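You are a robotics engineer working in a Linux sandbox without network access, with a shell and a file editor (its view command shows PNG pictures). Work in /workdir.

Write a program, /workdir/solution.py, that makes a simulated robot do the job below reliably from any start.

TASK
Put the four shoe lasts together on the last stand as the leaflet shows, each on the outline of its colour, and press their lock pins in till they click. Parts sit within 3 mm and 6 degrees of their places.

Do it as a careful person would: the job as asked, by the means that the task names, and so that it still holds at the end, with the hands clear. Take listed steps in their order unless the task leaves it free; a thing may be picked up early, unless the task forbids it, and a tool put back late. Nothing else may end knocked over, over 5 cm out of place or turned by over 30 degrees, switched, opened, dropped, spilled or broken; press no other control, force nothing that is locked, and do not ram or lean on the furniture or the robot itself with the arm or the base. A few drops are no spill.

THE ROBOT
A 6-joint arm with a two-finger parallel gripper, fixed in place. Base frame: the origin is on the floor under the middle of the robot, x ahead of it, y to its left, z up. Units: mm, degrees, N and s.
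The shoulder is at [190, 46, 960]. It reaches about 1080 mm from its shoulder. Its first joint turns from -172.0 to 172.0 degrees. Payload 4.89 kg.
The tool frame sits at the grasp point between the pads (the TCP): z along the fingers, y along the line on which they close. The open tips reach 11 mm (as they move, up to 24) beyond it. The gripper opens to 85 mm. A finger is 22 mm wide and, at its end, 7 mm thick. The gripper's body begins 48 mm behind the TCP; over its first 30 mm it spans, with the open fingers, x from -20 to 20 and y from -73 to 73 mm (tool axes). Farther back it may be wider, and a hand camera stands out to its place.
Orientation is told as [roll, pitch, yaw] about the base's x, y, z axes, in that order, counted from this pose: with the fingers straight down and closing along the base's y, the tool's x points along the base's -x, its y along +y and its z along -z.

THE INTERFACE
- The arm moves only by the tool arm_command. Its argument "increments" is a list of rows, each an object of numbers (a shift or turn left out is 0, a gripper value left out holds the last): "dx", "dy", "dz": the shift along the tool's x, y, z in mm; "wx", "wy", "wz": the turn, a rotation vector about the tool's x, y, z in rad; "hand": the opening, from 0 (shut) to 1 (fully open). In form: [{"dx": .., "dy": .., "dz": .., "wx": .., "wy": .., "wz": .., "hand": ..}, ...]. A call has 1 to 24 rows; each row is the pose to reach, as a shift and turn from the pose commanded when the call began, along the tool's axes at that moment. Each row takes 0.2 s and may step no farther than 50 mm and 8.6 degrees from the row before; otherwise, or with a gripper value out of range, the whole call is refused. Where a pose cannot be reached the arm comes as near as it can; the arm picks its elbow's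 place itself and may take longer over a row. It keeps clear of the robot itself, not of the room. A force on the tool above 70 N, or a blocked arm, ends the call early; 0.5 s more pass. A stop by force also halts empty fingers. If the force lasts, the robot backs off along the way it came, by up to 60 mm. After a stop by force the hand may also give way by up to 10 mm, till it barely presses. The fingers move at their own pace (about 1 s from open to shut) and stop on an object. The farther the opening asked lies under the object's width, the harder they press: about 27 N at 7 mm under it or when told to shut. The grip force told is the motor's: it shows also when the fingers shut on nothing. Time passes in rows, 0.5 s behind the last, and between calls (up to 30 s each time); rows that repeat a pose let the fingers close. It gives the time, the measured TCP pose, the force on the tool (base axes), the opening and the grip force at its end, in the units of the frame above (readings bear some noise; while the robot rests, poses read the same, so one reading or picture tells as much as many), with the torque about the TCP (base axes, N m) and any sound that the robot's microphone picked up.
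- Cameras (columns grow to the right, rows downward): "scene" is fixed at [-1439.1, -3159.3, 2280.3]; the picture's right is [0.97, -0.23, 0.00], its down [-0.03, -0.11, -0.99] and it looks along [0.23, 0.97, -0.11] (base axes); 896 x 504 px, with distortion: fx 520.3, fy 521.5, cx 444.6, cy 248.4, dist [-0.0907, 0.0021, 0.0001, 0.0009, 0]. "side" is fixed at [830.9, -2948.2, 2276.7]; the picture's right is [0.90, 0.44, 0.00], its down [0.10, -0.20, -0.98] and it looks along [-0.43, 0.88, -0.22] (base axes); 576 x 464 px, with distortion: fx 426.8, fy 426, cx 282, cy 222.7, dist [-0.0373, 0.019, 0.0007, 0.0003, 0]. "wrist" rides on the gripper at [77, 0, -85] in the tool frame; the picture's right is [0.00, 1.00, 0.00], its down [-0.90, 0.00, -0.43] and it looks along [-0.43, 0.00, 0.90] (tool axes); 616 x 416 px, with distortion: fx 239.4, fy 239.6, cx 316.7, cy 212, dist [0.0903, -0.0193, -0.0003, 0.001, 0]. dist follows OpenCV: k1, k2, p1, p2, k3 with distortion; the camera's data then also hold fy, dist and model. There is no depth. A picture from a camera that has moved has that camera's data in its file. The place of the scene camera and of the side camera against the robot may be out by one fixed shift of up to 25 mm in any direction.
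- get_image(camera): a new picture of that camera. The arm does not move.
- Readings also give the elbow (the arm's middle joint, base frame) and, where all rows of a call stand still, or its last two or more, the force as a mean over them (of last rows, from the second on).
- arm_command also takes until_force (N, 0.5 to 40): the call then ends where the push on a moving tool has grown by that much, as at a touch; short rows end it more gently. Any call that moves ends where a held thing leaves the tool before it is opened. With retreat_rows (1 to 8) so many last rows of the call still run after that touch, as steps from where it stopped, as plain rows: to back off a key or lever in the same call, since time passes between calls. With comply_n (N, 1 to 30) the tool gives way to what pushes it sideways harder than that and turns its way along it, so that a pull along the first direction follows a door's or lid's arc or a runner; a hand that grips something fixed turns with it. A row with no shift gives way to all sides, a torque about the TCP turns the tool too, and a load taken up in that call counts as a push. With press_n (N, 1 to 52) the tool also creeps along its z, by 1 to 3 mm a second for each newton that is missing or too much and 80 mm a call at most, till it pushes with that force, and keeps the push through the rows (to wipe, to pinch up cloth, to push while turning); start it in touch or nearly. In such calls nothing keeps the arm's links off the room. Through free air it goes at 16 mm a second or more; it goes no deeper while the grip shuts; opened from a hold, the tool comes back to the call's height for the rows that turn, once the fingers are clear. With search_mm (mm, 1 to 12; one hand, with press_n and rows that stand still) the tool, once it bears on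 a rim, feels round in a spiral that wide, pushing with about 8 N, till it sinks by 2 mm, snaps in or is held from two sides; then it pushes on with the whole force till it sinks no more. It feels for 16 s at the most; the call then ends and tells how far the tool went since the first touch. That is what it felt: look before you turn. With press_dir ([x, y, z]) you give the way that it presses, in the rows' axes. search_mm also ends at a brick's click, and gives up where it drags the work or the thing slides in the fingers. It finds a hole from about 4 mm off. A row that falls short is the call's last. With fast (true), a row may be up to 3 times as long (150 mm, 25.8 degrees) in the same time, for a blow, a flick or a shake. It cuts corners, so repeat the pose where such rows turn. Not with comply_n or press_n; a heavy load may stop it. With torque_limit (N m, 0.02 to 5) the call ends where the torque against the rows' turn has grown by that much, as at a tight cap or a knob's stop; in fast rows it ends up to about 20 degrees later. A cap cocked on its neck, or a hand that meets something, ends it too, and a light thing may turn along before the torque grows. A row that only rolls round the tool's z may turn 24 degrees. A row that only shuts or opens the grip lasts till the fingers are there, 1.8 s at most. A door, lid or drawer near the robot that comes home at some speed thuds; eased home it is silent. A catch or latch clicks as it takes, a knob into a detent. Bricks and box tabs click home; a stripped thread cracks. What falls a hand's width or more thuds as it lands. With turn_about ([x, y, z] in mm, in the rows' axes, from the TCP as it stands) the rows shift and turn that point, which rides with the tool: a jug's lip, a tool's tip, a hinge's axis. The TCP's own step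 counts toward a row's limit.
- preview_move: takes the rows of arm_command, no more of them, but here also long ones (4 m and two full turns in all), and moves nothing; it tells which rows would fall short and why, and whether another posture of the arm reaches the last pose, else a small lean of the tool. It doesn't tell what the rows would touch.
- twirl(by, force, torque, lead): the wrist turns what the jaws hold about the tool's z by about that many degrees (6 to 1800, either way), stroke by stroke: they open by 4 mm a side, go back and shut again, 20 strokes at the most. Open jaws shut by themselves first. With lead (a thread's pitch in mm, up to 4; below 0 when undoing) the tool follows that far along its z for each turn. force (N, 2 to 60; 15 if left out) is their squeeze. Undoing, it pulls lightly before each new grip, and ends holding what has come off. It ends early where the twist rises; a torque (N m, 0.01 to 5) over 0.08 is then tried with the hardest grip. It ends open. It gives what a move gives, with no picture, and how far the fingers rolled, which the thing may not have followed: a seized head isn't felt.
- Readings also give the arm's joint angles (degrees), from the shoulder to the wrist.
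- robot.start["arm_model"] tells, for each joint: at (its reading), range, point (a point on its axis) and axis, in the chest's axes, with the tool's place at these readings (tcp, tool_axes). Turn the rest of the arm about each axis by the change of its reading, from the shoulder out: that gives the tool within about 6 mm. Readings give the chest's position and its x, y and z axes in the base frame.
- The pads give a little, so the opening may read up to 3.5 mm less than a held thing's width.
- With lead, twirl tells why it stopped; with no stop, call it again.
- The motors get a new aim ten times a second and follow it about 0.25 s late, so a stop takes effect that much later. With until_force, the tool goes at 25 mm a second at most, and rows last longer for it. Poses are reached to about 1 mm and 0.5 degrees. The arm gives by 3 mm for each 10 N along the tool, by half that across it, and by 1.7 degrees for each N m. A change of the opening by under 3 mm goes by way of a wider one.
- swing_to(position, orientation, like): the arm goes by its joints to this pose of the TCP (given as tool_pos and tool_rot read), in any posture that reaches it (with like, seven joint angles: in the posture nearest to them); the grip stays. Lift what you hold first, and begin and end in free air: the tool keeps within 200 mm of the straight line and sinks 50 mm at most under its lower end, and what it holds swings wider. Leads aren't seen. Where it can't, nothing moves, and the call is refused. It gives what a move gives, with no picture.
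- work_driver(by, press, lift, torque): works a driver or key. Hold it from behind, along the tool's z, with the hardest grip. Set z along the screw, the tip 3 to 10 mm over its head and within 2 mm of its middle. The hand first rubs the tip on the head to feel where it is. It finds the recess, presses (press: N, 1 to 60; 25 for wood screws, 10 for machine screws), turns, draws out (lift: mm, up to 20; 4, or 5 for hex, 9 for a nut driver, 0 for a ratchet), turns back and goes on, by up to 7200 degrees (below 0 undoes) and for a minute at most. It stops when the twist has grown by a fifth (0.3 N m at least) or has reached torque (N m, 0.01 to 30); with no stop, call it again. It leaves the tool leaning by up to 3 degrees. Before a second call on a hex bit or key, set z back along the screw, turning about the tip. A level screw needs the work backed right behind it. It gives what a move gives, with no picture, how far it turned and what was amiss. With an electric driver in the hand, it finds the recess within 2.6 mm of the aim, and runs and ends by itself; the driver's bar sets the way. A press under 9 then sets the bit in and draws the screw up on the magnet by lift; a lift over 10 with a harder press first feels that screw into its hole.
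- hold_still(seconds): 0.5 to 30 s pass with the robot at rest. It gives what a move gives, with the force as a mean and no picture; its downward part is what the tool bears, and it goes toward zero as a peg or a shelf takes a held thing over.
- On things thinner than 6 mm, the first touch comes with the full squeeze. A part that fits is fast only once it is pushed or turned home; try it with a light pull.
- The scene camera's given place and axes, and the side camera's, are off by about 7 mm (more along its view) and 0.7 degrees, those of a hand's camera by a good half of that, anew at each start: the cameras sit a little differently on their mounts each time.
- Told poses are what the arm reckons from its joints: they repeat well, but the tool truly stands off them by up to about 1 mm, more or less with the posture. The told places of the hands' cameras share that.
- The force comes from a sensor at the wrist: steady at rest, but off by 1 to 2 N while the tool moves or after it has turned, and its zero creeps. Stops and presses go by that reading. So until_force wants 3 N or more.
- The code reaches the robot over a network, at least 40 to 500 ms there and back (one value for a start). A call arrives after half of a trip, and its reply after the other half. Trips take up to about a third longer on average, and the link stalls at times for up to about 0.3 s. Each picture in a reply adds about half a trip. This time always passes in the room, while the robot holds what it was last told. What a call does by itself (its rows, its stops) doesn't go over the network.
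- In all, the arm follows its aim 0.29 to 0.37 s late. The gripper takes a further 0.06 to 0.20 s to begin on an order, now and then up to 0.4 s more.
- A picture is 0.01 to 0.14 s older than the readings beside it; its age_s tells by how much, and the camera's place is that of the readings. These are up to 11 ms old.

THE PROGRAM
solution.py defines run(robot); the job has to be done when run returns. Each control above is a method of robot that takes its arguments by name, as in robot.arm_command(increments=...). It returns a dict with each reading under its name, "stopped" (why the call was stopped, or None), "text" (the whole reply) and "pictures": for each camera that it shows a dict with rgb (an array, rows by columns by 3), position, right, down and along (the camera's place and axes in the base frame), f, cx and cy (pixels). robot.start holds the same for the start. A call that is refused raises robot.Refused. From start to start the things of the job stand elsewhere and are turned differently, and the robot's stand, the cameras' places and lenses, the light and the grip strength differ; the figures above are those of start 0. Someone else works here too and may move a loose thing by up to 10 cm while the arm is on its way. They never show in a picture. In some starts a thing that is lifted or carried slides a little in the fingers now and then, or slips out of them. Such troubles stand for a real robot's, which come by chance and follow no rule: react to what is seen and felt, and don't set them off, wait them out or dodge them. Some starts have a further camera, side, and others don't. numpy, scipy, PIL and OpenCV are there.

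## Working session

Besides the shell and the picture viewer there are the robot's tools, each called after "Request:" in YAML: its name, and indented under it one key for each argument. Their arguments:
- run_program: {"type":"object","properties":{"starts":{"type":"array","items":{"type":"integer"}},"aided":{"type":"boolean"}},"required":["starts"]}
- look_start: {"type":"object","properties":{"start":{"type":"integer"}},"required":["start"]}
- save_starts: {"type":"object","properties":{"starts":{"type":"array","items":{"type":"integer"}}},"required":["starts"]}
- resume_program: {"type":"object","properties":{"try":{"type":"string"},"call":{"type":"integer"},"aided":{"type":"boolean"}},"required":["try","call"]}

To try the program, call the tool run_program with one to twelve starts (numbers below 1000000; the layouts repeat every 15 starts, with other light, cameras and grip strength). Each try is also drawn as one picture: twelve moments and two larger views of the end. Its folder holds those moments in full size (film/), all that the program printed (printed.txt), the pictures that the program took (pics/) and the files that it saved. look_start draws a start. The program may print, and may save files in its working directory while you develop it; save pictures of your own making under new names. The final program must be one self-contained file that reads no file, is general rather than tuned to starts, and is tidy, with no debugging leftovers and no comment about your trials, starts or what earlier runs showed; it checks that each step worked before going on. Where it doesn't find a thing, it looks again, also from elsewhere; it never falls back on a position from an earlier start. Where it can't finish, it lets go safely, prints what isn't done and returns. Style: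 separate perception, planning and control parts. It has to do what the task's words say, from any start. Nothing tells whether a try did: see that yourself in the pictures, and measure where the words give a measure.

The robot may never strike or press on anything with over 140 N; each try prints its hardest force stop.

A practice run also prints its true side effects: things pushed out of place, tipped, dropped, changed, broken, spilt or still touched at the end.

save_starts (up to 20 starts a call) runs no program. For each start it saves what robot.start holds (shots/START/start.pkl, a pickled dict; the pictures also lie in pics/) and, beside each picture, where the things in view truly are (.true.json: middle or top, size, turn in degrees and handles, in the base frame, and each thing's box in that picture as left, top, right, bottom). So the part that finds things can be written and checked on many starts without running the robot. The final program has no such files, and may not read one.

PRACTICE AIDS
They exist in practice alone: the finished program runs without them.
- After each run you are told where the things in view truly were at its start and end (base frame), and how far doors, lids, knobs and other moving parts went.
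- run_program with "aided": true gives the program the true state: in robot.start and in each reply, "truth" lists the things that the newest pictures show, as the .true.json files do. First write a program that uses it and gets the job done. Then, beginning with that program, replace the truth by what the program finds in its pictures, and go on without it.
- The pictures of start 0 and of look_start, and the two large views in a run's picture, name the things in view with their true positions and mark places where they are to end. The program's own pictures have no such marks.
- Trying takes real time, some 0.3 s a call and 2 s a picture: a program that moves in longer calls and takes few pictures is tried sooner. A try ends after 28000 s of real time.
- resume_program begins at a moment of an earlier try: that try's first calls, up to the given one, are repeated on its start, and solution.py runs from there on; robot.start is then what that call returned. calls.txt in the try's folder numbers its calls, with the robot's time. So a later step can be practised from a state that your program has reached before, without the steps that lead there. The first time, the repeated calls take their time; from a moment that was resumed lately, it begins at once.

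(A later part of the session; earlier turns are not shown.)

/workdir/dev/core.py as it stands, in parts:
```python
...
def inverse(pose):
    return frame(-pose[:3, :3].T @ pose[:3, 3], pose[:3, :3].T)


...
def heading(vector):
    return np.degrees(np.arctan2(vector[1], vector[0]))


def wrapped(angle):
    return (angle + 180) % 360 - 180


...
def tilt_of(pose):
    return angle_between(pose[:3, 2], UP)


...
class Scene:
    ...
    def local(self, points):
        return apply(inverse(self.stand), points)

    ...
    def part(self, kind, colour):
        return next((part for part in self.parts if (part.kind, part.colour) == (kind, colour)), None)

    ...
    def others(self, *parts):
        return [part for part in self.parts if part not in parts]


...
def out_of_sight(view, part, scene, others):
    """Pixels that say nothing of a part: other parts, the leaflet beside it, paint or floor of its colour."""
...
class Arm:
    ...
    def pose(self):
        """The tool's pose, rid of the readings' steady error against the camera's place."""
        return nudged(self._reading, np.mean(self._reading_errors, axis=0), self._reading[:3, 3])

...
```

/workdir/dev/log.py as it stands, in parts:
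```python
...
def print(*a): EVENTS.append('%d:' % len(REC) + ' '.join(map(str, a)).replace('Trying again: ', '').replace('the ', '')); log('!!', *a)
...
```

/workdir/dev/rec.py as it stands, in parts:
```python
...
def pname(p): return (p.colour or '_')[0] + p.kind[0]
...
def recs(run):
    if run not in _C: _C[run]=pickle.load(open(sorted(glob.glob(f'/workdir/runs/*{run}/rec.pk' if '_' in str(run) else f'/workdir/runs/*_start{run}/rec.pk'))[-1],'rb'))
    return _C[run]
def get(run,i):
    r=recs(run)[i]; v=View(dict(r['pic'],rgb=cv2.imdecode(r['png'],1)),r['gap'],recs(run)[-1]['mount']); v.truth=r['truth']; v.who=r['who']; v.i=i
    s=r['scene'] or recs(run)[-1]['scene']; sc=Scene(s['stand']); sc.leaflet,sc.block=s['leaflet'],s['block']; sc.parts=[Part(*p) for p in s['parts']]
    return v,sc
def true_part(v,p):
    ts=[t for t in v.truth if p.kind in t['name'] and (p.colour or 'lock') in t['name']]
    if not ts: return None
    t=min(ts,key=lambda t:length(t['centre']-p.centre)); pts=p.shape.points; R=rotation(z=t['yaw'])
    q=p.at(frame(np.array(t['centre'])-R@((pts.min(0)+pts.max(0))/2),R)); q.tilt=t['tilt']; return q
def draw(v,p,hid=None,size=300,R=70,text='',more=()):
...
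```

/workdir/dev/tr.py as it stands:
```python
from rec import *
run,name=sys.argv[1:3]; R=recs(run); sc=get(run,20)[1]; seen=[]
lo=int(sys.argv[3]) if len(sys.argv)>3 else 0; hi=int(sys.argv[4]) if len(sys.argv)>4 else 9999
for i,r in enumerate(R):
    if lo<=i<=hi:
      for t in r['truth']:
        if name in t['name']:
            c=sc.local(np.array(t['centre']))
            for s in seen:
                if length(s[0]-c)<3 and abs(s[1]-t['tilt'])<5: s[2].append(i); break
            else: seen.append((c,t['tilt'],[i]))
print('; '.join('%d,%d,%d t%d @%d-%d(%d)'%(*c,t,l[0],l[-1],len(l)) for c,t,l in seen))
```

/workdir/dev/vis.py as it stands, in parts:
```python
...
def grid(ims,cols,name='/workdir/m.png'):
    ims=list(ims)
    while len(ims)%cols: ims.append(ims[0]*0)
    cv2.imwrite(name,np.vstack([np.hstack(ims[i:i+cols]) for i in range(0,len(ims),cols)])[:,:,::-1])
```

```bash
cd /workdir; cat src/62_room.py src/64_grasps.py
```

```text
# ======================================================================================
# Planning: room for the hand
# ======================================================================================

OUTWARD = np.vstack([circle(np.cos(np.radians(rise)), np.sin(np.radians(rise)), count)
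                     for rise, count in ((0, 32), (14, 16), (28, 16), (45, 12), (65, 8), (90, 1))])
FIXED_BOXES = [STAND_BOX, BENCH_BOX,
               ((-600, -800, -12), (-436, 1500, 1500)),  # the wall behind
               ((-600, -800, -12), (1500, -626, 1500)),  # the wall at the green end
               ((-432, 604, -12), (270, 690, 20)),  # other work, low at first
               ((-432, 690, -12), (270, 1500, 110)),
               ((-432, 680, -12), (-140, 1500, 260))]
ARM_RADIUS, BODY_BERTH, AMPLE = 62.0, 4.0, 25.0


@lru_cache(maxsize=None)
def hand_points(gap):
    """Points all over the hand in the tool frame, and the berth to be given to each."""
    fingers = np.vstack([filled(solid, 6.0 if len(solid) < 12 else 11.0) for solid in finger_solids(gap)])
    body = np.vstack([box_points(low, high, 20.0) for low, high in BODY_BOXES])
    return np.vstack([fingers, body]), np.r_[np.zeros(len(fingers)), np.full(len(body), BODY_BERTH)]


class Obstacle:
    """The convex hull of a thing, with all the space beneath it."""

    def __init__(self, pose, corners):
        points = apply(pose, corners)
        self.normals = OUTWARD @ rotation(z=heading(pose[:3, 0])).T
        self.offsets = (points @ self.normals.T).max(0)
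        self.low, self.high = np.r_[points.min(0)[:2], -np.inf], points.max(0)

    def distances(self, points):
        return (points @ self.normals.T - self.offsets).max(1)


class Room:
    """The free space over the bench. A pose that is free can be reached from straight above."""

    def __init__(self, scene, kinematics, without=()):
        self.kinematics = kinematics
        things = [(scene.stand, box_corners(*box)) for box in FIXED_BOXES]
        things += [(scene.leaflet, LEAFLET), (scene.block, box_corners(*BLOCK_BOX))]
        things += [(part.pose, part.shape.hull) for part in scene.others(*without)]
        self.obstacles = [Obstacle(pose, corners) for pose, corners in things if pose is not None]

    def clearance(self, tool, gap, load=None, also=()):
        """How near the arm, the hand and a load (points in the tool frame) come to anything."""
        if not self.kinematics.reaches(tool):
            return -np.inf
        points, berths = hand_points(round(gap))
        groups = [(apply(tool, points), berths), (self.kinematics.solve(tool)[1], ARM_RADIUS)]
        if load is not None:
            groups.append((apply(tool, load), 0.0))
        least = AMPLE
        for points, berths in groups:
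            low, high = points.min(0) - np.max(berths), points.max(0) + np.max(berths)
            for obstacle in itertools.chain(also, self.obstacles):
                if max((obstacle.low - high).max(), (low - obstacle.high).max()) < least:
                    least = min(least, (obstacle.distances(points) - berths).min())
        return least

    def opening(self, part, grasp):
        """The finger gap that leaves most play round a part, and what tightness costs; or None."""
        tool = part.pose @ grasp.pose
        if not self.kinematics.reaches(shifted(tool, UP * 45), spare=3) or self.clearance(tool, grasp.width) < 0.8:
            return None
        itself = [Obstacle(part.pose, part.shape.hull)]
        best, most = None, 1.0
        for gap in np.unique(np.minimum(grasp.width + np.array([6, 10, 15, 22, 32, 44]), FULL_GAP)):
            play = min(self.clearance(shifted(tool, UP * 4), gap, also=itself), 7.0)
            if play > most + 0.3:
                best, most = gap, play
            elif best is not None:
                break
        return None if best is None else (best, 14 / most - 2)

    def raised(self, tool, height):
        """The tool lifted to a height and, where it must be, drawn in till the arm reaches it."""
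        lifted = shifted(tool, UP * max(height - tool[2, 3], 0))
        inward = unit((self.kinematics.base - tool[:3, 3]) * [1, 1, 0])
        options = (shifted(lifted, inward * draw) for draw in range(0, 200, 4))
        return next((pose for pose in options if self.kinematics.reaches(pose)), lifted)

    def route(self, start, goal, gap, load=None, height=0.0):
        """Way-points up from start, across at this height or more, and down to goal; or None."""
        height = max(height, min(start[2, 3], goal[2, 3]))
        options = [(rise + detour, way) for rise in (0, 25, 40, 60, 80, 100, 130, 170, 220, 280)
                   for detour, way in self._crossings(*(self.raised(pose, height + rise) for pose in (start, goal)))]
        if load is not None:  # it stays low at first, so as not to fall far if it slips
            options += [(cost - 20 + lift / 10, [self.raised(start, start[2, 3] + lift), middle, way[-1]])
                        for cost, way in options if len(way) == 2 and way[0][2, 3] > start[2, 3] + 50
                        for middle in self.kinematics.between(*way, 40, 360)[2:-1][:1] for lift in (25, 42)]
        best, most = None, 0.0
        for _, way in sorted(options, key=lambda option: option[0]):
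            legs = (self.kinematics.between(a, b, 20, 6) for a, b in zip(way, way[1:]))
            nearest = AMPLE
            for pose in itertools.chain(way, itertools.chain.from_iterable(legs)):
                nearest = min(nearest, self.clearance(pose, gap, load))
                if nearest <= most + 1.5:
                    break
            else:
                best, most = way + [goal], nearest
            if most >= 17:
                break
        return best

    def _crossings(self, start, goal):
        """The straight way and some that bend towards the middle of the arm's reach, with costs."""
        def drawn(pose, share):
            outward = (pose[:3, 3] - self.kinematics.base) * [1, 1, 0]
            return shifted(pose, share * (580 * unit(outward) - outward))

        yield 0, [start, goal]
        for share in (0.25, 0.6):
            yield 90 + 150 * share, [start, drawn(start, share), goal]
            yield 90 + 150 * share, [start, drawn(goal, share), goal]
            yield 130 + 150 * share, [start, drawn(start, share), drawn(goal, share), goal]
        poses = self.kinematics.between(start, goal)
        yield 200, [start, drawn(poses[(len(poses) - 1) // 2], 1.0), goal]

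    def viewpoints(self, target, distance, count, tool, taken=()):
        """Free poses that see a target from sides as unlike as can be, in a handy order."""
        neutral, bearing = self.kinematics.neutral_yaw(target), self.kinematics.bearing(target)
        poses = [looking_at(target, tool_axes(neutral + yaw, lean, towards), distance)
                 for yaw in range(-150, 151, 30)
                 for lean, towards in ((0, 0), (18, neutral + yaw), (20, bearing), (35, bearing))]
        poses = [pose for pose in poses if self.clearance(pose, FULL_GAP) >= 20]
        sights = [apply(pose, CAMERA_ON_TOOL[:3, 3]) - target for pose in poses]
        yaws = [self.kinematics.coordinates(pose)[5] - self.kinematics.coordinates(tool)[5] for pose in poses]
        used, chosen = [view.eye - target for view in taken], []

        def worth(k):
            novelty = min([angle_between(sights[k], sight) for sight in used] + [40])
            return novelty - abs(yaws[k]) / 25 - 0.6 * max(angle_between(sights[k], UP) - 28, 0)

        for _ in range(min(count, len(poses))):
            chosen.append(max(set(range(len(poses))) - set(chosen), key=worth))
            used.append(sights[chosen[-1]])
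        backwards = sum(yaws[k] for k in chosen) < 0
        return [poses[k] for k in sorted(chosen, key=yaws.__getitem__, reverse=backwards)]


# ======================================================================================
# Planning: grasps and moves
# ======================================================================================

@dataclass
class Hold:
    """Where the pads meet a part: the line on which they close and a point on that line."""
    axis: tuple
    point: tuple
    depth: float  # how far the finger tips reach beyond the point, at most
    cost: float
    firm: bool = True  # whether the part can be fitted from this hold
    most_lean: float = 180.0  # of the fingers against the part's own downward direction


def level_axis(turn):
    return rotation(z=turn)[:, 0]


HOLDS = {
    "heel": [Hold(level_axis(0), (-20, 0, 42), 11, 0), Hold(level_axis(0), (-20, 0, 54), 9, 1),
             Hold(level_axis(90), (-9, 0, 40), 12, 3), Hold(level_axis(90), (-9, 0, 54), 9, 4),
             Hold(UP, (-18, 0, 34), 10, 6, False)],
    "forepart": [Hold(level_axis(90), (x, 0, 9), 14, abs(x - 46) / 6) for x in (46, 36, 56)]
    + [Hold(UP, (46, 0, 11), 10, 6, False)],
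    "instep": [Hold(level_axis(90), (19, 0, 7), 14, 0), Hold(level_axis(90), (13, 0, 9), 14, 1),
               Hold(level_axis(90), (29, 0, 6), 14, 2), Hold(level_axis(90), (6, 0, 24), 10, 4, False),
               Hold(UP, (4, 0, 23), 10, 5, False)]
    + [Hold(level_axis(turn), (3, 0, 41), 5, 5, False, 40) for turn in (-54, -27, 0, 27, 54)],
    "pin": [Hold(level_axis(turn), PIN_HEAD, 4, 0) for turn in range(0, 180, 15)]
    + [Hold(level_axis(turn), (0, 0, 7), 3, 4, False) for turn in range(0, 180, 15)]}
SOLE = {"heel": 0.0, "forepart": 0.0, "instep": 0.0, "pin": 13.0}  # the fingers stay above this
MOST_TAPER = {"heel": 1.25, "forepart": 1.25, "instep": 1.25, "pin": 0.4}  # or it is squeezed out
TIP_CLEARANCE, PAD_HALF_WIDTH = 2.0, 11.0
LEANS = (0, 10, -10, 20, -20, 30, -30, 38, -38, 46, -46, 54, -54)


@dataclass
class Grasp:
    pose: np.ndarray  # the tool's, in the part's frame
    width: float
    cost: float
    firm: bool

    @property
    def lean(self):
        return angle_between(self.pose[:3, 2], -UP)


@dataclass
class Move:
    """A part to be brought to a pose: fitted into a last, parked on the bench or raked along it."""
    action: str
    part: Part
    grasp: Grasp
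    gap: float
    goal: np.ndarray
    cost: float


def pinched(shape, pad, inset=0.0):
    """From where to where a shape lies between the pads; pad is the pose of their tips."""
    x, y, z = apply(inverse(pad), shape.skin).T
    between = y[(np.abs(x) <= PAD_HALF_WIDTH - inset) & (z <= -inset) & (z >= -37)]
    return (between.min(), between.max()) if len(between) else (0.0, 0.0)


def grasps_of(part, hold, floors):
    """The grasps of one hold: at each lean, and as deep as each floor under the tips allows."""
    axes, scale = part.pose[:3, :3], SCALE.get(part.colour, 1.0)
    point, up = np.array(hold.point) * [scale, scale, 1], axes[2]
    slope = abs(90 - angle_between(hold.axis, up))
    for lean in LEANS if slope < 38 else ():
        along = rotation(*np.multiply(hold.axis, lean)) @ unit(np.cross(hold.axis, np.cross(hold.axis, up)))
        across = np.cross(hold.axis, along)
        if angle_between(along, -UP) > hold.most_lean:
            continue

        def deepest(normal, height):
            spare = height - TIP_CLEARANCE - PAD_HALF_WIDTH * abs(across @ normal)
            return min(spare / max(-along @ normal, 1e-3), hold.depth)

        sag = np.sin(np.radians(slope)) * (np.ptp(part.shape.hull @ hold.axis) / 2 + 12)
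        depths = [deepest(up, apply(part.pose, point)[2] - floor - sag) for floor in floors]
        depths.append(min(depths[0], deepest(UP, point[2] - SOLE[part.kind])))
        for depth in np.unique(np.round(depths, 1)):
            pad = frame(point + depth * along, np.c_[across, hold.axis, along])
            low, high = pinched(part.shape, pad)
            taper = (high - low - np.ptp(pinched(part.shape, pad, 3.0))) / 3
            if 7 < high - low < FULL_GAP - 8 and taper < MOST_TAPER[part.kind]:
                tool = pad @ frame((0, (low + high) / 2, -finger_reach(high - low)))
                cost = hold.cost + 2 * taper ** 2 + abs(lean) / 10 + slope / 6 + (max(depths) - depth) / 6
                for turn in (0, 180):
                    yield Grasp(tool @ frame(axes=rotation(z=turn)), high - low, cost, hold.firm)


class Planner:
    """Chooses how to get a part nearer to its place."""

    def __init__(self, scene, kinematics, spoiled_grasps):
        self.scene, self.kinematics, self.spoiled_grasps = scene, kinematics, spoiled_grasps

    def next_move(self, kind):
        """The best move for any loose part of a kind: fitting it if that can be done; or None."""
        empty = [colour for colour in COLOURS if self.scene.occupant(kind, colour) is None]

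        def place_for(part):
            places = [self.scene.place(kind, colour) for colour in empty if part.colour in (colour, None)]
            return min(places, key=lambda place: length(place[:3, 3] - part.centre))

        jobs = [(part, place_for(part)) for part in self.scene.parts if part.kind == kind and not part.placed]
        for moves in ((self.fitting(*job) for job in jobs),
                      (self.parking(other) for job in jobs for other in self._in_the_way(*job)),
                      (self.parking(part) for part, _ in jobs if not self._is_handy(part)),
                      (self.raking(part) for part, _ in jobs),
                      (self.clearing(*job) for job in jobs),
                      (self.parking(part) for part, _ in jobs)):
            best = min(filter(None, moves), key=lambda move: move.cost, default=None)
            if best is not None:
                return best
        return None

    def _in_the_way(self, part, place):
        """The loose parts that lie where this one has to go."""
        way = Obstacle(shifted(place, (ENTRY[part.kind] + 30) * UP), part.shape.hull)
        return [other for other in self.scene.others(part)
                if not other.placed and way.distances(other.points).min() < 3]

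    def _is_handy(self, part):
        """Whether a part stands upright, within easy reach and with room all round it."""
        spot = np.r_[part.centre[:2], self.scene.ground(part.centre)]
        return tilt_of(part.pose) < 3 and self._stretch(spot) < 90 and self._space_at(spot[None], part)[0] > 70

    def _stretch(self, spots):
        """How far places lie outside the ring in which the hand can take any bearing."""
        distance = length((spots - self.kinematics.base)[..., :2])
        return np.maximum(np.maximum(distance - 760, 2 * (525 - distance)), 0)

    def _space_at(self, spots, part):
        obstacles = Room(self.scene, self.kinematics, [part]).obstacles
        return np.min([thing.distances(spots) for thing in obstacles if thing.high[2] > spots[0, 2] + 5], 0)

    def _roll_cost(self, tool):
        solution = self.kinematics.solve(tool)
        return np.inf if solution is None else (solution[0] / 200) ** 2

    def _grasps(self, part):
        """The grasps that the arm reaches, best first; those like spoiled ones count as worse."""
        floors = self.scene.floors(part.centre, 55)
        if part.points[:, 2].min() > floors[-1] + 3:
            floors.append(part.points[:, 2].min())
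        grasps = [grasp for hold in HOLDS[part.kind] for grasp in grasps_of(part, hold, floors)]
        for grasp in grasps:
            grasp.cost += self._roll_cost(part.pose @ grasp.pose)
            grasp.cost += sum(1.0 for other in self.spoiled_grasps[part.name]
                              if np.allclose(other.pose[:3, :3], grasp.pose[:3, :3], atol=0.3))
        return sorted((grasp for grasp in grasps if grasp.cost < np.inf), key=lambda grasp: grasp.cost)

    def _best(self, action, part, goals_for):
        """The cheapest move over all grasps, where goals_for(grasp) lists poses with their costs."""
        room, best = Room(self.scene, self.kinematics, [part]), None
        for grasp in self._grasps(part):
            if best is not None and grasp.cost >= best.cost - 0.3:
                break
            goals = goals_for(grasp)
            pick = room.opening(part, grasp) if goals else None
            for goal, extra in goals if pick else ():
                cost = grasp.cost + pick[1] + extra + self._roll_cost(goal @ grasp.pose)
                if cost < (best.cost if best else np.inf):
                    release = room.opening(part.at(goal), grasp)
                    if release and (best is None or cost + release[1] < best.cost):
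                        best = Move(action, part, grasp, pick[0], goal, cost + release[1])
        return best

    def fitting(self, part, place):
        """The best move straight into the part's place, or None. A pin is let go a little above it."""
        ways = list(itertools.product((4, 10), range(0, 360, 45))) if part.kind == "pin" else [(0, 0)]

        def goals_for(grasp):
            if not grasp.firm or grasp.lean > (50 if part.kind == "pin" else 35):
                return []
            return [(place @ frame(lift * UP, rotation(z=turn)), (grasp.lean / 20) ** 2 + lift / 5)
                    for lift, turn in ways]

        return None if self._in_the_way(part, place) else self._best("fit", part, goals_for)

    def free_spots(self, part):
        """Places on the bench within easy reach that have room all round, the handiest first."""
        lattice = lattice_over(self.scene.stand, BENCH_BOX, 0, 16.0).reshape(-1, 3)
        spots = lattice[within(self.scene.local(lattice), BENCH_BOX, -75) & (self._stretch(lattice) < 90)]
        way = length(spots - part.centre)
        worth = np.minimum(self._space_at(spots, part), 110) - self._stretch(spots) / 3
        worth -= way / 25 + np.maximum(100 - way, 0) * (tilt_of(part.pose) < 3)
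        chosen = []
        for _ in range(4):
            chosen.append((spots[worth.argmax()], (110 - worth.max()) / 10))
            worth[length(spots - chosen[-1][0]) < 60] = -1e3
        return chosen

    def refuge(self, part, tool):
        """For a tool round a part, a like pose over a free spot; a pin goes back where it is."""
        room = Room(self.scene, self.kinematics, [part])
        foot = np.r_[part.centre[:2], part.points[:, 2].min()]
        spots = [] if part.kind == "pin" else self.free_spots(part)
        poses = (nudged(tool, np.r_[spot - foot, 0, 0, turn], foot)
                 for spot, _ in spots for turn in (0, 45, -45, 90, -90))
        return next((pose for pose in poses
                     if all(room.clearance(shifted(pose, rise * UP), FULL_GAP) > 8 for rise in (8, 70))), tool)

    def parking(self, part):
        """The best move to a free spot on which the part stands, or lies nearer to standing."""
        spots = self.free_spots(part)

        def goals_for(grasp):
            goals = []
            for up, cost in rests_for(part, grasp):
                level = rotation(*least_turn(part.pose[:3, :3] @ up, UP)) @ part.pose[:3, :3]
                for turn in range(-180, 180, 45):
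                    axes = rotation(z=turn + heading(self.scene.stand[:3, 1]) - heading(level[:, 1])) @ level
                    goals += [(resting(part.kind, part.colour, axes, spot, spot[2]).pose, cost + far + (turn / 100) ** 2)
                              for spot, far in spots]
            return sorted(goals, key=lambda goal: goal[1])

        return self._best("park", part, goals_for)

    def raking(self, part):
        """A pull with the finger tips that brings a far part nearer to the robot, or None."""
        room, itself = Room(self.scene, self.kinematics, [part]), [Obstacle(part.pose, part.shape.hull)]
        gap, moves = 24.0, []
        excess = length((part.centre - self.kinematics.base)[:2]) - 860
        for turn, lean in itertools.product((0, 20, -20, 40, -40), (0, 15, 25, 33, 40)) if excess > 0 else ():
            outward = self.kinematics.bearing(part.centre) + turn
            axes, away = tool_axes(outward, lean, outward), level_axis(outward)
            tools = (frame(part.centre + away * behind + UP * PAD_HALF_WIDTH * abs(axes[2, 0])
                           - axes[:, 2] * finger_reach(gap), axes) for behind in range(20, 90, 3))
            start = next((tool for tool in tools if room.clearance(tool, gap, also=itself) > 4), None)
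            if start is not None:
                grasp = Grasp(inverse(part.pose) @ start, gap, 0.0, False)
                load = apply(inverse(start), part.points + 8 * UP)
                strokes = list(itertools.takewhile(
                    lambda way: room.clearance(shifted(start, -way * away), gap, load) > 3, range(10, int(excess) + 50, 10)))
                if len(strokes) >= 4:
                    cost = abs(turn) / 20 + lean / 20 - strokes[-1] / 20
                    moves.append(Move("rake", part, grasp, gap, shifted(part.pose, -strokes[-1] * away), cost))
        return min(moves, key=lambda move: move.cost, default=None)

    def clearing(self, part, place):
        """A move that takes another part out of this one's way, or None."""
        spots = [part.centre, part.at(place).centre]

        def distance(other):
            return min(length(other.points - spot).min() for spot in spots)

        near = [other for other in self.scene.others(part) if not other.placed and distance(other) < 110]
        return next(filter(None, map(self.parking, sorted(near, key=distance))), None)


def rests_for(part, grasp):
    """Directions in a held part that may point up when it is set down, each with its cost.

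    Best is upright; then a rest from which that is easier to reach; then a tilt from which
    it topples upright; last, the way in which it lies now.
    """
    def awkwardness(up):
        firm = any(hold.firm and abs(up @ hold.axis) < 0.35 for hold in HOLDS[part.kind])
        return angle_between(up, UP) + (0 if firm else 30)

    back, present = -grasp.pose[:3, 2], part.pose[2, :3]
    if grasp.lean <= max(LEANS):
        return [(UP, (grasp.lean / 22) ** 2)]
    rests = [(up, 8 + awkwardness(up) / 15 + (angle_between(up, back) / 22) ** 2)
             for up in part.shape.fallen_ways
             if angle_between(up, back) <= max(LEANS) and awkwardness(up) < awkwardness(present) - 20]
    nearest_upright = rotation(*(max(LEANS) * unit(np.cross(back, UP)))) @ back
    if not rests and angle_between(part.shape.settled(nearest_upright), UP) < 10:
        return [(nearest_upright, 20 + angle_between(nearest_upright, UP) / 3)]
    return rests or [(present, 50)]
```

```bash
cd /workdir/dev; export OMP_NUM_THREADS=1; python ev.py 900034 | tail -14 | cut -c1-260; echo; python ev.py 900038 | grep -n -A14 "CHAOS gf" | cut -c1-260 | tail -30
```

```text
14:U16 14:FIT gh 19:FIT yh 24:FIT bh DROP@96,-201,142 lose bh[-117,236,-100 t0/0] "of the fingers." 32:U16 bh/89 32:FIT oh 
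37:PARK bh(121,-242,6 t90 l90) DROP@132,-265,53 lose bh[8,-22,-40 t90/90] "of the fingers." lose _p[-2,-13,-7 t67/0] 48:U16 _p/68 bh/92 
48:PARK bh(114,-212,4 t92 l46) 52:FIT bh 60:U16 _p/68 60:FIT of 65:FIT gf 70:FIT bf 75:PARK yf(-178,-411,-2 t0 l38) DROP@-6,-329,73 lose yf[194,77,-56 t0/9] "of the fingers." 80:U16 _p/68 
80:FIT yf DROP@87,-88,110 lose yf[87,245,-98 t0/0] "of the fingers." lose _p[-8,22,-7 t68/0] lose _p[0,4,-1 t68/69] 88:U15 _p/68 91:U15 _p/68 94:U15 _p/68 97:U15 _p/68 101:U15 _p/68 104:U15 _p/68 107:U15 _p/68 110:U15 _p/68 113:U15 _p/68 
113:FIT yf(138,-122,10 t1 l20) lose yf[2,0,0 t3/1] "not as planned." 118:U15 _p/68 yf/2 121:U15 _p/68 yf/2 124:U15 _p/68 yf/2 127:U15 _p/68 yf/2 136:U15 _p/68 yf/2 142:U16 _p/68 yf/2 _p/68 
142:FIT yf(136,-121,11 t3 l27) lose yf[-1,1,-14 t2/2] "of the fingers." 147:U16 _p/68 _p/68 yf/2 147:FIT yf(133,-119,10 t2 l18) lose yf[2,-1,0 t6/2] "not as planned." lose _p[-4,-21,-1 t68/69] 158:U16 _p/68 _p/68 yf/12 
158:FIT yf(136,-106,8 t12 l0) 166:U16 _p/68 _p/68 166:FIT gi 171:FIT bi DROP@79,44,113 lose bi[177,355,-100 t0/0] "of the fingers." lose _p[-1,3,-1 t68/69] 179:U15 _p/68 bi/133 182:U15 _p/68 bi/133 185:U15 _p/68 bi/133 188:U15 _p/68 bi/133 200:U15 _p/68 bi/133
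215:PARK yi(-35,467,3 t0 l0) 219:FIT yi 224:PARK oi(-276,256,3 t0 l38) DROP@-195,261,124 lose oi[88,11,-81 t0/4] "of the fingers." 229:U15 _p/68 bi/133 232:U15 _p/68 bi/133 235:U15 _p/68 bi/133 238:U15 _p/68 bi/133 242:U15 _p/68 bi/133 245:U15 _p/68 bi/133 248
```

```bash
cd /workdir; cat src/42_search.py src/38_bench.py
```

```text
ANY_WAY = np.full(6, 50.0)


def screening(view, part, others):
    """Pixels where other parts stand before this one, or behind it in a like colour."""
    def matters(other):
        alike = part.colour and other.colour and abs(HUE[part.colour] - HUE[other.colour]) < 55
        return alike or length(other.centre - view.eye) < length(part.centre - view.eye)

    return grown(view.silhouette(*[other for other in others if matters(other)]), 1)


def best_views(views, point, count):
    """The nearest views of a point, each from a side of its own."""
    chosen = []
    for view in sorted(views, key=lambda view: length(view.eye - point) * (2 - steepness(view, point))):
        fresh = all(angle_between(view.eye - point, other.eye - point) > 12 for other in chosen)
        if fresh and steepness(view, point) > 0 and view.sees(point + circle(25, 8, 6)).all():
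            chosen.append(view)
    return chosen[:count]


class Patch:
    """A blot of colour cut out of a view, to hold silhouettes against."""

    def __init__(self, view, mask, unknown, point):
        pixels = view.project(point + box_corners((-70, -70, -20), (70, 70, 70)))
        low, high = (np.clip(edge, 0, view.size).astype(int) for edge in (pixels.min(0), pixels.max(0)))
        window = np.s_[low[1]:high[1], low[0]:high[0]]
        labels, _ = ndimage.label(mask[window])
        touched = labels[view.cover(point + circle(8, 0, 8))[window]]
        self.view, self.corner = view, low
        self.known = (~unknown[window] & ~view.hand[window]).astype(np.uint8)
        self.blot = ndimage.binary_fill_holes(np.isin(labels, touched[touched > 0])) * self.known
        self.area = self.blot.sum() * (view.depth(point) / view.focus[0]) ** 2

    def compare(self, part):
        """How well a part's silhouette overlaps the blot, and its offset from it in pixels."""
        drawn = np.zeros_like(self.blot)
        pixels = self.view.project(part.points) - self.corner
        for piece in part.shape.pieces:
            fill_hull(drawn, pixels[piece])
        drawn &= self.known
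        seen, model = cv2.moments(self.blot), cv2.moments(drawn)
        if min(seen["m00"], model["m00"]) == 0:
            return 0.0, np.zeros(2)
        offset = [seen[key] / seen["m00"] - model[key] / model["m00"] for key in ("m10", "m01")]
        return np.count_nonzero(drawn & self.blot) / np.count_nonzero(drawn | self.blot), np.array(offset)


def centred_on(patches, part, freedom):
    """The part shifted onto the blots."""
    rows = np.vstack([patch.view.edge_rows(np.tile(part.centre, (2, 1)), np.eye(2), part.centre)[:, :3]
                      for patch in patches])
    offsets = np.concatenate([patch.compare(part)[1] for patch in patches])
    shift = np.linalg.solve(rows.T @ rows + np.diag(10 / freedom[:3] ** 2), rows.T @ offsets)
    return part.at(shifted(part.pose, shift))


def overlap(patches, part):
    return np.average([patch.compare(part)[0] for patch in patches],
                      weights=[np.sqrt(patch.blot.sum()) for patch in patches])


def resting(kind, colour, axes, point, ground):
    """A part turned so, with its centre over a point and its lowest corner on the ground."""
    shape = SHAPES[kind, colour]
    position = np.r_[(point - axes @ shape.centre)[:2], ground - (shape.hull @ axes[2]).min()]
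    return Part(kind, colour, frame(position, axes))


def at_rest(part, scene):
    """The part lying freely on the ground, if it nearly does so as it is; else None."""
    up = part.pose[2, :3]
    way = UP if tilt_of(part.pose) < 10 else part.shape.settled(up)
    axes = rotation(*least_turn(part.pose[:3, :3] @ way, UP)) @ part.pose[:3, :3]
    rested = resting(part.kind, part.colour, axes, part.centre, scene.ground(part.centre))
    return rested if part.offset(rested.pose) < 2.5 else None


@dataclass
class Stance:
    """A family of poses to search: its upward directions, yaw step, freedom and a handicap."""
    ways: object
    yaw_step: int
    freedom: np.ndarray
    doubt: float


STANDING = Stance(lambda shape: [UP], 20, ON_ITS_BASE, 0.0)
FALLEN = Stance(lambda shape: shape.fallen_ways, 24, np.array([50, 50, 0.3, 2, 2, 50]), 0.05)
LEANING = Stance(lambda shape: sphere_directions(36), 36, ANY_WAY, 0.12)


def identify(patches, point, colour, stance, scene, hints):
    """The part in this stance that explains some blots best, and its score."""
    def ranked(parts):
        parts = [centred_on(patches, part, stance.freedom) for part in parts]
        return sorted(parts, key=lambda part: -overlap(patches, part))

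    views = [patch.view for patch in patches]
    guesses = [resting(kind, colour, rotation(z=yaw) @ rotation(*least_turn(up, UP)), point, scene.ground(point))
               for kind in KINDS if scene.part(kind, colour) is None
               for up in stance.ways(SHAPES[kind, colour]) for yaw in range(0, 360, stance.yaw_step)]
    fits = []
    for guess in ranked(ranked(guesses)[:len(guesses) // 10 + 8])[:len(guesses) // 40 + 4] + hints:
        hidden = [screening(view, guess, scene.parts) for view in views]
        part, share = fit_part(views, hidden, guess, stance.freedom, (8, 6, 4, 4, 2.5, 1.5, 1.5))
        fits.append((part, share * min(0.55 + 0.5 * overlap(patches, part), 1) - stance.doubt))
    return max(fits, key=lambda fit: fit[1])


def stray_colour(view, scene, colour):
    """Solid blots of a colour that the scene doesn't explain, and the pixels left out."""
    blocked = clutter(view, scene) | grown(view.silhouette(*scene.parts), 2)
    if scene.block is not None and colour in ("orange", "yellow"):
        block = grown(view.cover(apply(scene.block, box_corners(*BLOCK_BOX))), 4)
        blocked |= block & (view.tint(colour)[0] < 0.8 * view.grey)
    mask = view.colour_mask(colour) & ~blocked & ~view.hand
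    line_width = int(np.ceil(2.0 * view.focus[0] / (view.eye[2] - scene.stand[2, 3])))
    return mask & grown(~grown(~mask, line_width), line_width + 2), blocked


def stray_blots(views, scene, colour):
    """Places over the bench where the views agree on stray colour, each with its patches."""
    masks, unknown = zip(*[stray_colour(view, scene, colour) for view in views])
    lattice = lattice_over(scene.stand, BENCH_BOX, 18, 4.0)
    share = cv2.blur(agreement(views, masks, unknown, lattice), (3, 3))
    blots = []
    while share.max() > 0.45 and len(blots) < 5:
        labels, _ = ndimage.label(share > 0.7 * share.max())
        blot = labels == labels.flat[share.argmax()]
        point = lattice[blot].mean(0)
        share[grown(blot, 6)] = 0
        patches = [Patch(view, masks[views.index(view)], unknown[views.index(view)], point)
                   for view in best_views(views, point, 4)]
        patches = [patch for patch in patches if patch.area > 350][:3]
        if patches:
            blots.append((point, patches))
    return blots


def find_coloured_parts(views, scene, colour):
    """Adds to the scene the parts of a colour that it lacks and that the views show; returns doubtful spots."""
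    while any(scene.part(kind, colour) is None for kind in KINDS):
        blots = stray_blots(views, scene, colour)
        fits = [[] for _ in blots]
        for stance, enough in ((STANDING, 0.8), (FALLEN, 0.77), (LEANING, 0.6)):
            for (point, patches), known in zip(blots, fits):
                if stance is not LEANING or len(patches) > 1:
                    known.append(identify(patches, point, colour, stance, scene, [part for part, _ in known]))
            best = sorted([max(known, key=lambda fit: fit[1]) for known in fits], key=lambda fit: fit[1])
            found = {part.kind: part for part, score in best if score > enough}
            if found:
                scene.parts += found.values()
                break
        else:
            return [point for point, _ in blots]
    return []


# ======================================================================================
# Perception: the leaflet and the pin block
# ======================================================================================

def lattice_over(pose, box, height, spacing):
    """Rows of points over a box and a little beyond, at this height above its top."""
    xs, ys = (np.arange(box[0][k] - 24, box[1][k] + 25, spacing) for k in (0, 1))
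    return apply(pose, np.stack(np.broadcast_arrays(xs[:, None], ys, box[1][2] + height), -1))


def agreement(views, masks, hidden, lattice):
    """For each point, the share of the views that see it in which it falls on the mask."""
    votes, count = np.zeros(lattice.shape[:2]), np.zeros(lattice.shape[:2])
    for view, mask, blocked in zip(views, masks, hidden):
        pixels = view.project(lattice)
        weight = view.shows(pixels, blocked) * (view.depth(lattice) > 30) * steepness(view, lattice)
        votes += weight * sample(mask.astype(np.float32), pixels)
        count += weight
    return votes / np.maximum(count, 0.05)


def steepness(view, points):
    """A weight that is 1 for points seen from straight above and 0 from 60 degrees on."""
    return np.maximum(2 * unit(view.eye - points)[..., 2] - 1, 0)


def leaflet_template():
    """Points on the leaflet's dark pictures, weighted against points on the paper round them."""
    dark = np.zeros((300, 420), np.uint8)
    cv2.fillPoly(dark, [np.array(picture) + (210, 0) for picture in LEAFLET_PICTURES], 1)
    groups = [np.argwhere(mask[::14, ::14]) * 14 for mask in (dark > 0, grown(dark, 17) & ~grown(dark, 2))]
    row, column = np.vstack(groups).T
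    weights = np.concatenate([np.full(len(group), sign / len(group)) for group, sign in zip(groups, (1, -1))])
    return apply(LEAFLET_PAGE, np.c_[column - 210, row, 0 * row]), weights


def find_leaflet(view, scene, least=0.45):
    """The leaflet's pose behind the stand, or None where it matches less than this."""
    points, weights = leaflet_template()
    dimmest = view.rgb.min(2)
    darkness = cv2.blur((dimmest < 0.5 * np.percentile(dimmest, 85)).astype(np.float32), (5, 5))
    best, score = np.array([-250.0, 0.0, 0.0]), 0.0
    for span, step in (((120, 300, 30), 12.0), ((12, 12, 6), 3.0), ((3, 3, 1.5), 1.0)):
        places = box_points(best[:2] - span[:2], best[:2] + span[:2], step)
        places = np.c_[places, np.full(len(places), BENCH_BOX[1][2])]
        for yaw in np.arange(best[2] - span[2], best[2] + span[2] + 0.1, step / 2):
            pixels = view.project(apply(scene.stand, places[:, None] + points @ rotation(z=yaw).T))
            scores = (sample(darkness, pixels) * view.shows(pixels)) @ weights
            if scores.max() > score:
                best, score = np.r_[places[scores.argmax(), :2], yaw], scores.max()
    if score < least:
        return None
    return scene.stand @ frame((*best[:2], BENCH_BOX[1][2]), rotation(z=best[2]))


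def find_block(views, scene):
    """The wooden pin block's pose, or None."""
    lattice = lattice_over(scene.stand, BENCH_BOX, BLOCK_BOX[1][2], 3.0)
    share = agreement(views, [view.colour_mask("wood") for view in views], [None] * len(views), lattice)
    wood = ndimage.binary_opening(ndimage.binary_fill_holes(share > 0.6), iterations=3)
    labels, count = ndimage.label(wood)
    for label in range(1, count + 1):
        points = lattice[labels == label]
        middle, sides, angle = cv2.minAreaRect(points[:, :2].astype(np.float32))
        if abs(max(sides) - 220) < 25 and abs(min(sides) - 40) < 15:
            foot = points[:, 2].mean() - BLOCK_BOX[1][2]
            return frame((*middle, foot), rotation(z=angle + 90 * (sides[0] > sides[1])))
    return None


def beyond_bench(view, scene):
    low, high = BENCH_BOX
    bench = box_corners((low[0] - 60, low[1] - 60, high[2]), (high[0] - 3, high[1] + 40, high[2]))
    return ~view.cover(apply(scene.stand, bench))


def clutter(view, scene):
    """Pixels whose colours mislead: the leaflet and all that lies beyond the bench."""
    return beyond_bench(view, scene) | view.cover(apply(scene.leaflet, LEAFLET))
```

```bash
cd /workdir/dev; export OMP_NUM_THREADS=1; python ev.py 900038 | fold -w 250 | tail -12 | cut -c1-260; echo;  python ev.py 900040 | fold -w 250 | grep -n "DROP" | cut -c1-250 | tail -5; cat rec.py; python tr.py 900040 "lock pin" | tail -8 | cut -c1-200
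```

```text
14:U16 14:FIT yh 19:FIT gh 24:FIT bh 29:FIT oh 37:U16 37:FIT of 42:FIT bf 47:FIT yf lose yf[30,234,-85 t0/0] "of the fingers." 52:U16 
52:FIT gf DROP@-54,-6,111 lose gf[71,-56,-100 t0/1] "of the fingers." 60:U16 gf/175 60:FIT yf lose gf[0,1,-1 t180/175] 73:U16 gf/179 lose gf[0,1,0 t180/180] 85:U16 gf/179 lose gf[0,1,0 t180/180] 97:U16 gf/179 lose gf[0,1,0 t180/180] 105:U16 gf/179 "p
in, orange pin." 

3:67:FIT yf 72:FIT bf DROP@23,312,49 lose bf[20,-58,-39 t0/1] "of the fingers." 77:U16 77:FIT bf DROP@50,203,73 lose bf[58,-161,-62 t0/0] "of the fingers." 85:U16 bf/8 
4:85:FIT bf(60,216,7 t8 l8) 93:U16 93:FIT gi DROP@56,-170,103 lose gi[123,180,-90 t0/0] "of the fingers." 101:U16 gi/23 101:FIT bi 
5:106:FIT gi(112,-201,9 t23 l1) "instep has shifted." 107:FIT gi(114,-197,9 t23 l1) slid 113:PARK yi(-150,403,3 t0 l38) 117:FIT yi DROP@63,207,76 lose yi[6,-92,-64 t0/0] "of the fingers." 125:U16 yi/108 
8:169:FIT _p(-55,-230,10 t0 l0) DROP@-32,-171,134 lose _p[23,58,-101 t0/0] "of the fingers." 176:U16 176:FIT _p(165,157,10 t0 l0) DROP@56,142,134 lose _p[74,98,-41 t0/0] "of the fingers." 180:U15 183:U15 186:U15 189:U15 198:U15 204:U15 210:U15 213:U1
10:216:FIT _p(171,339,10 t0 l0) DROP@115,277,100 lose _p[-58,-62,-66 t0/0] "of the fingers." 223:U15 _p/179 229:U15 _p/179 232:U15 _p/179 235:U15 _p/179 244:U15 _p/179 247:U15 _p/179 253:U15 _p/179 256:U15 _p/179 259:U15 _p/179 
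from core import *
import pickle,glob,time,sys
from vis import grid
np.set_printoptions(precision=1, suppress=True, linewidth=200)
def pname(p): return (p.colour or '_')[0] + p.kind[0]
_C={}
def recs(run):
    if run not in _C: _C[run]=pickle.load(open(sorted(glob.glob(f'/workdir/runs/*{run}/rec.pk' if '_' in str(run) else f'/workdir/runs/*_start{run}/rec.pk'))[-1],'rb'))
    return _C[run]
def get(run,i):
    r=recs(run)[i]; v=View(dict(r['pic'],rgb=cv2.imdecode(r['png'],1)),r['gap'],recs(run)[-1]['mount']); v.truth=r['truth']; v.who=r['who']; v.i=i
    s=r['scene'] or recs(run)[-1]['scene']; sc=Scene(s['stand']); sc.leaflet,sc.block=s['leaflet'],s['block']; sc.parts=[Part(*p) for p in s['parts']]
    return v,sc
def true_part(v,p):
    ts=[t for t in v.truth if p.kind in t['name'] and (p.colour or 'lock') in t['name']]
    if not ts: return None
    t=min(ts,key=lambda t:length(t['centre']-p.centre)); pts=p.shape.points; R=rotation(z=t['yaw'])
    q=p.at(frame(np.array(t['centre'])-R@((pts.min(0)+pts.max(0))/2),R)); q.tilt=t['tilt']; return q
def draw(v,p,hid=None,size=300,R=70,text='',more=()):
    px=v.project(p.centre); r=R*240/v.depth(p.centre); g=np.linspace(-r,r,size); k=(size-1)/(2*r)
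    im=cv2.remap(v.rgb,(px[0]+g[None]+0*g[:,None]).astype('f4'),(px[1]+g[:,None]+0*g[None]).astype('f4'),cv2.INTER_CUBIC)
    for p in (p,*more):
        if p.kind=='pin': _,q,nn=pin_outline(v,p); m=np.zeros(len(q)); good=m<1; sh=v.shows(q,hid); white=(255,0,0)
        else:
            P,q,nn=contour(v,p); white=(255,255,255)
            if not len(q): continue
            m,good=colour_edges(v,p.colour,q,nn,2.5)[:2]; sh=v.shows(q+3*nn,hid)&v.shows(q-2*nn,hid)
        for a,mm,gg,s in zip(q,m,good,sh):
            cv2.circle(im,tuple(((a-px+r)*k).round().astype(int).tolist()),1 if p.kind!='pin' else 0,(0,0,0) if not s else (255,0,255) if not gg else white if abs(mm)<.8 else (255,0,0) if mm>0 else (0,0,255),-1)
    cv2.putText(im,'%d %s'%(v.i,text),(3,14),0,0.5,(255,0,0)); return im
def held(v,sc): return min(sc.parts,key=lambda p:length(p.centre-apply(v.tool,(0,0,12)))+30*p.placed)
if __name__=='__main__':
    mode,run=sys.argv[1:3]; ims=[]
    for i in map(int,sys.argv[3:]):
        v,sc=get(run,i)
        if mode=='held': p=held(v,sc); ims.append(draw(v,p,screening(v,p,sc.others(p)),R=70 if p.kind!='pin' else 35))
        else:
            im=cv2.resize(v.rgb,None,fx=.75,fy=.75,interpolation=cv2.INTER_AREA); cv2.putText(im,'%d %s'%(i,v.who[:22]),(3,14),0,0.5,(255,0,0)); ims.append(im)
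    grid(ims,min(len(ims),6 if mode=='held' else 4))
165,157,2 t0 @0-177(77); -55,-229,2 t0 @0-170(64); 172,339,2 t0 @0-217(79); -97,16,2 t0 @0-168(70); -17,44,67 t1 @169-169(1); -32,-170,14 t0 @171-260(35); -17,44,62 t0 @172-386(116); 302,392,-737 t180
```

```bash
cd /workdir/dev; export OMP_NUM_THREADS=1; python rec.py raw 900038 57 58 59 104; python - <<'E'
from rec import *
v,sc=get(900038,104)
p=sc.part('forepart','green')
print(sc.local(p.centre), p.centre, tilt_of(p.pose), heading((inverse(sc.stand)@p.pose)[:3,0]))
print('leaflet', (inverse(sc.stand)@sc.leaflet)[:3,3], heading((inverse(sc.stand)@sc.leaflet)[:3,0]))
print(sc.stand[:3,3], heading(sc.stand[:3,0]))
E
python tr.py 900040 "lock pin" | fold -w 200 | tail -5; cat t30.py
```

```text
[-152.4   19.1    0.6] [917.  -54.3 752.7] 178.55589989947788 81.2007419572265
leaflet [-284.  -18.  -12.] -8.0
[764.5 -35.4 752.1] -179.92242262872452
165,157,2 t0 @0-177(77); -55,-229,2 t0 @0-170(64); 172,339,2 t0 @0-217(79); -97,16,2 t0 @0-168(70); -17,44,67 t1 @169-169(1); -32,-170,14 t0 @171-260(35); -17,44,62 t0 @172-386(116); 302,392,-737 t180
 @184-386(7); 175,292,2 t180 @218-262(26); -17,-131,67 t0 @261-261(1); -17,-131,62 t0 @263-387(67); 174,298,0 t90 @263-299(27); -17,132,67 t1 @300-300(1); -17,132,62 t0 @301-386(44)
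from rec import *
def kin(n): return Kinematics(pickle.load(open(f'/workdir/shots/{n%15}/start.pkl','rb')))
if __name__=='__main__':
    v,sc=get('015_start123',99); K=kin(123); p=sc.part('heel','orange') or get('015_start123',55)[1].part('heel','orange')
    if p not in sc.parts: sc.parts.append(p)
    print(sc.local(p.centre),length((p.centre-K.base)[:2]),'up heading',wrapped(heading(p.pose[:3,2])-K.bearing(p.centre)))
    pl=Planner(sc,K,defaultdict(list)); room=Room(sc,K,[p])
    for g in pl._grasps(p): print('%.1f lean %.0f'%(g.cost,g.lean),g.pose[:3,1],room.opening(p,g),[(round(angle_between(u,UP)),round(c)) for u,c in rests_for(p.shape,g,tilt_of(p.pose))]) if g.lean<85 else 0
    for k in KINDS: print(k,[(u.round(2),round(angle_between(u,UP))) for u in SHAPES[k,'orange'].fallen_ways])
    vs=[get('014_start107',i)[0] for i in (102,103,104)]; sc=get('014_start107',102)[1]; g=sc.part('instep','green'); sc.parts.remove(g)
    print([(sc.local(pt),[round(q.area) for q in ps]) for pt,ps in stray_blots(vs,sc,'green')]); print(find_coloured_parts(vs,sc,'green'),sc.part('instep','green'))
```

View /workdir/m.png

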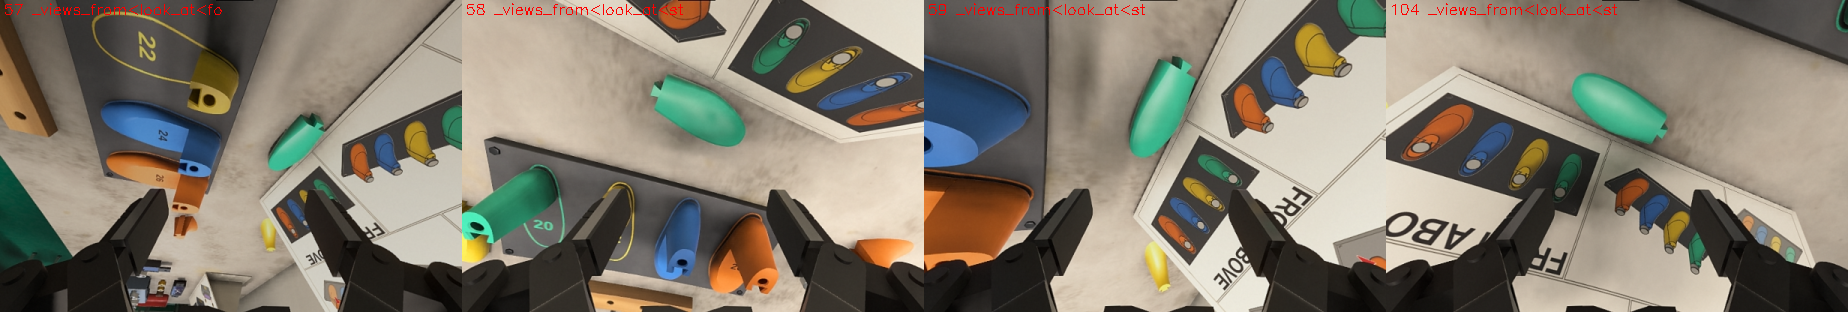

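```bash
cd /workdir/dev; export OMP_NUM_THREADS=1; cat ../src/40_parts.py; python - <<'E'
from rec import *
n=len(recs(900031)); ims=[]
for i in range(n-3,n):
    v,sc=get(900031,i)
    for c in ('yellow','blue'):
        p=sc.part('instep',c); ims.append(draw(v,p,out_of_sight(v,p,sc,sc.others(p)),R=80,more=(sc.part('forepart',c),)))
grid(ims,6)
for p in sc.parts:
    if p.kind!='pin':
        t=true_part(v,p); print(pname(p),(sc.local(t.centre)-sc.local(p.centre))[:2],round(wrapped(heading(t.pose[:3,0])-heading(p.pose[:3,0]))),end='; ')
E
python tr.py 900031 "yellow instep" | fold -w 200 | tail -3;  python ev.py 900031 | grep -o "[0-9]*:FIT [a-z_]*[^ ]* [^ ]* [^ ]* DROP@[-0-9,]*\|[0-9]*:FIT [a-z_]* DROP@[-0-9,]*" | tr '\n' ';'
```

```text
# ======================================================================================
# Perception: coloured parts
# ======================================================================================

EDGE_INSET, SHADE_INSET = 0.3, 1.6  # pixels by which colour fades inside a lit or a shaded contour


def contour(view, part, spacing=2.0):
    """Points along a part's silhouette: in space, in the picture, and their outward normals."""
    points = part.points
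    pixels = view.project(points)
    if view.depth(points).min() < 20 or (pixels.max(0) < 0).any() or (pixels.min(0) > view.size).any():
        return np.zeros((0, 3)), np.zeros((0, 2)), np.zeros((0, 2))
    corner, zoom = pixels.min(0) - 5, min(4.0, 1000 / np.ptp(pixels, axis=0).max())
    mask = np.zeros(((np.ptp(pixels, axis=0)[::-1] + 10) * zoom + 2).astype(int), np.uint8)
    hulls = [piece[cv2.convexHull(pixels[piece].astype(np.float32), returnPoints=False)[:, 0]]
             for piece in part.shape.pieces]
    for hull in hulls:
        cv2.fillConvexPoly(mask, np.round((pixels[hull] - corner) * zoom * 16).astype(np.int32), 1, shift=4)
    start, end = np.concatenate(hulls), np.concatenate([np.roll(hull, -1) for hull in hulls])
    sides = pixels[end] - pixels[start]
    way = np.r_[0, np.cumsum(length(sides))]
    stations = np.arange(1e-3, way[-1], spacing)
    side = np.searchsorted(way, stations) - 1
    share = ((stations - way[side]) / np.diff(way)[side])[:, None]
    on_edge, along = pixels[start[side]] + share * sides[side], unit(sides[side])
    normals = along[:, ::-1] * [1, -1]

    def solid(offset):
        at = np.round((on_edge + offset - corner) * zoom).astype(int)
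        return mask[at[:, 1], at[:, 0]] > 0

    keep = (~solid(0.45 * normals) & ~solid(1.5 * normals) & ~solid(3 * normals)
            & solid(1.5 * along - normals) & solid(-1.5 * along - normals))
    local = part.shape.points[start[side]] * (1 - share) + part.shape.points[end[side]] * share
    if part.kind == "heel":
        keep &= (local[:, 0] < -0.5) | (np.abs(local[:, 1]) > 6.5)
    return apply(part.pose, local[keep]), on_edge[keep], normals[keep]


def colour_edges(view, colour, pixels, normals, reach):
    """How far along each normal the colour ends, and where such an edge was found at all."""
    offsets = np.arange(-reach - 3.5, reach + 3.6, 0.5)
    profile = profile_pixels(pixels, normals, offsets)
    (along, across), grey = view.tint(colour, profile), sample(view.grey, profile)
    purity = along / (grey + 15)
    coloured = (purity > 0.17) & (np.abs(across) < 0.4 * along + 2)
    shaded = (grey < 75) & (2.2 * grey < np.roll(grey, -10, 1))
    ends = np.roll(coloured, 6, 1) & (np.roll(purity, -6, 1) < 0.5 * np.roll(purity, 6, 1))
    ends |= np.roll(shaded, 6, 1) & np.roll(purity < 0.14, -4, 1)
    fall = -ndimage.gaussian_filter1d(along - 0.25 * grey, 1.0, order=1)
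    index, miss = peak_offsets(fall, offsets, 7, 4, 0.25, ends)
    row = np.arange(len(pixels))
    return miss + EDGE_INSET, ends[row, index] & (fall[row, index] > 0.7)


def part_misses(view, part, reach, hidden):
    """Edge rows and misses of a part's contour, and how many contour points are in view."""
    points, pixels, normals = contour(view, part)
    shown = view.shows(pixels + 3 * normals, hidden) & view.shows(pixels - 2 * normals, hidden)
    if shown.sum() < 4:
        return np.zeros((0, 6)), np.zeros(0), 0
    points, pixels, normals = points[shown], pixels[shown], normals[shown]
    misses, good = colour_edges(view, part.colour, pixels, normals, reach)
    return view.edge_rows(points[good], normals[good], part.centre), misses[good], len(points)


ON_ITS_BASE = np.array([50, 50, 0.02, 0.02, 0.02, 50])


def fit_part(views, hidden, part, freedom, reaches=(6, 4, 2.5, 1.5, 1.5), axes=np.eye(3)):
    """The part moved onto its edges in the views, and the share of its contour that fits.

    freedom tells how far it is expected to shift and turn along and about each axis.
    """
    first, stiffness = part, stiffness_of(freedom, axes)
    for reach in reaches:
        found = [part_misses(view, part, reach, mask) for view, mask in zip(views, hidden)]
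        rows, misses = (np.concatenate([item[k] for item in found]) for k in (0, 1))
        weight, pull = normal_equations(rows, misses, reach / 3)
        back = step_between(part.pose, first.pose, part.centre)
        step = np.linalg.solve(weight + stiffness + 0.05 * np.eye(6), pull + stiffness @ back)
        part = part.at(nudged(part.pose, step, part.centre))
    left = misses - rows @ step
    return part, ((-SHADE_INSET < left) & (left < 0.8)).sum() / max(sum(item[2] for item in found), 25)


gi [-0.2 -1.4] -2; yf [-1.2  1.9] 1; yi [-0.4  2.9] 5; of [-1.4  0. ] -1; gh [-0.8 -0.2] -2; bh [-1.  -0.1] -1; oh [-1.1 -0.1] 0; yh [-0.9  0.1] 2; gf [-0.  0.] -1; bf [-0.3 -0. ] 0; oi [-1.1  0.2] 0; bi [-0.8  0.1] 0; 18,237,10 t0 @0-119(120); 89,-43,111 t0 @120-120(1); 29,-43,83 t0 @121-121(1); 30,-43,44 t0 @122-183(62); 30,-39,44 t0 @184-207(24)
14:FIT bh 19:FIT yh DROP@-19,-44,102;73:FIT gf DROP@124,-16,104;84:FIT gf DROP@100,-24,59;122:FIT bi DROP@82,44,110;130:FIT oi DROP@53,312,74;171:FIT _p(219,239,10 t0 l0) DROP@189,216,76;182:FIT _p(247,-19,10 t0 l10) DROP@20,-113,129;192:FIT _p(140,-137,0 t69 l38) DROP@143,-154,37;
```

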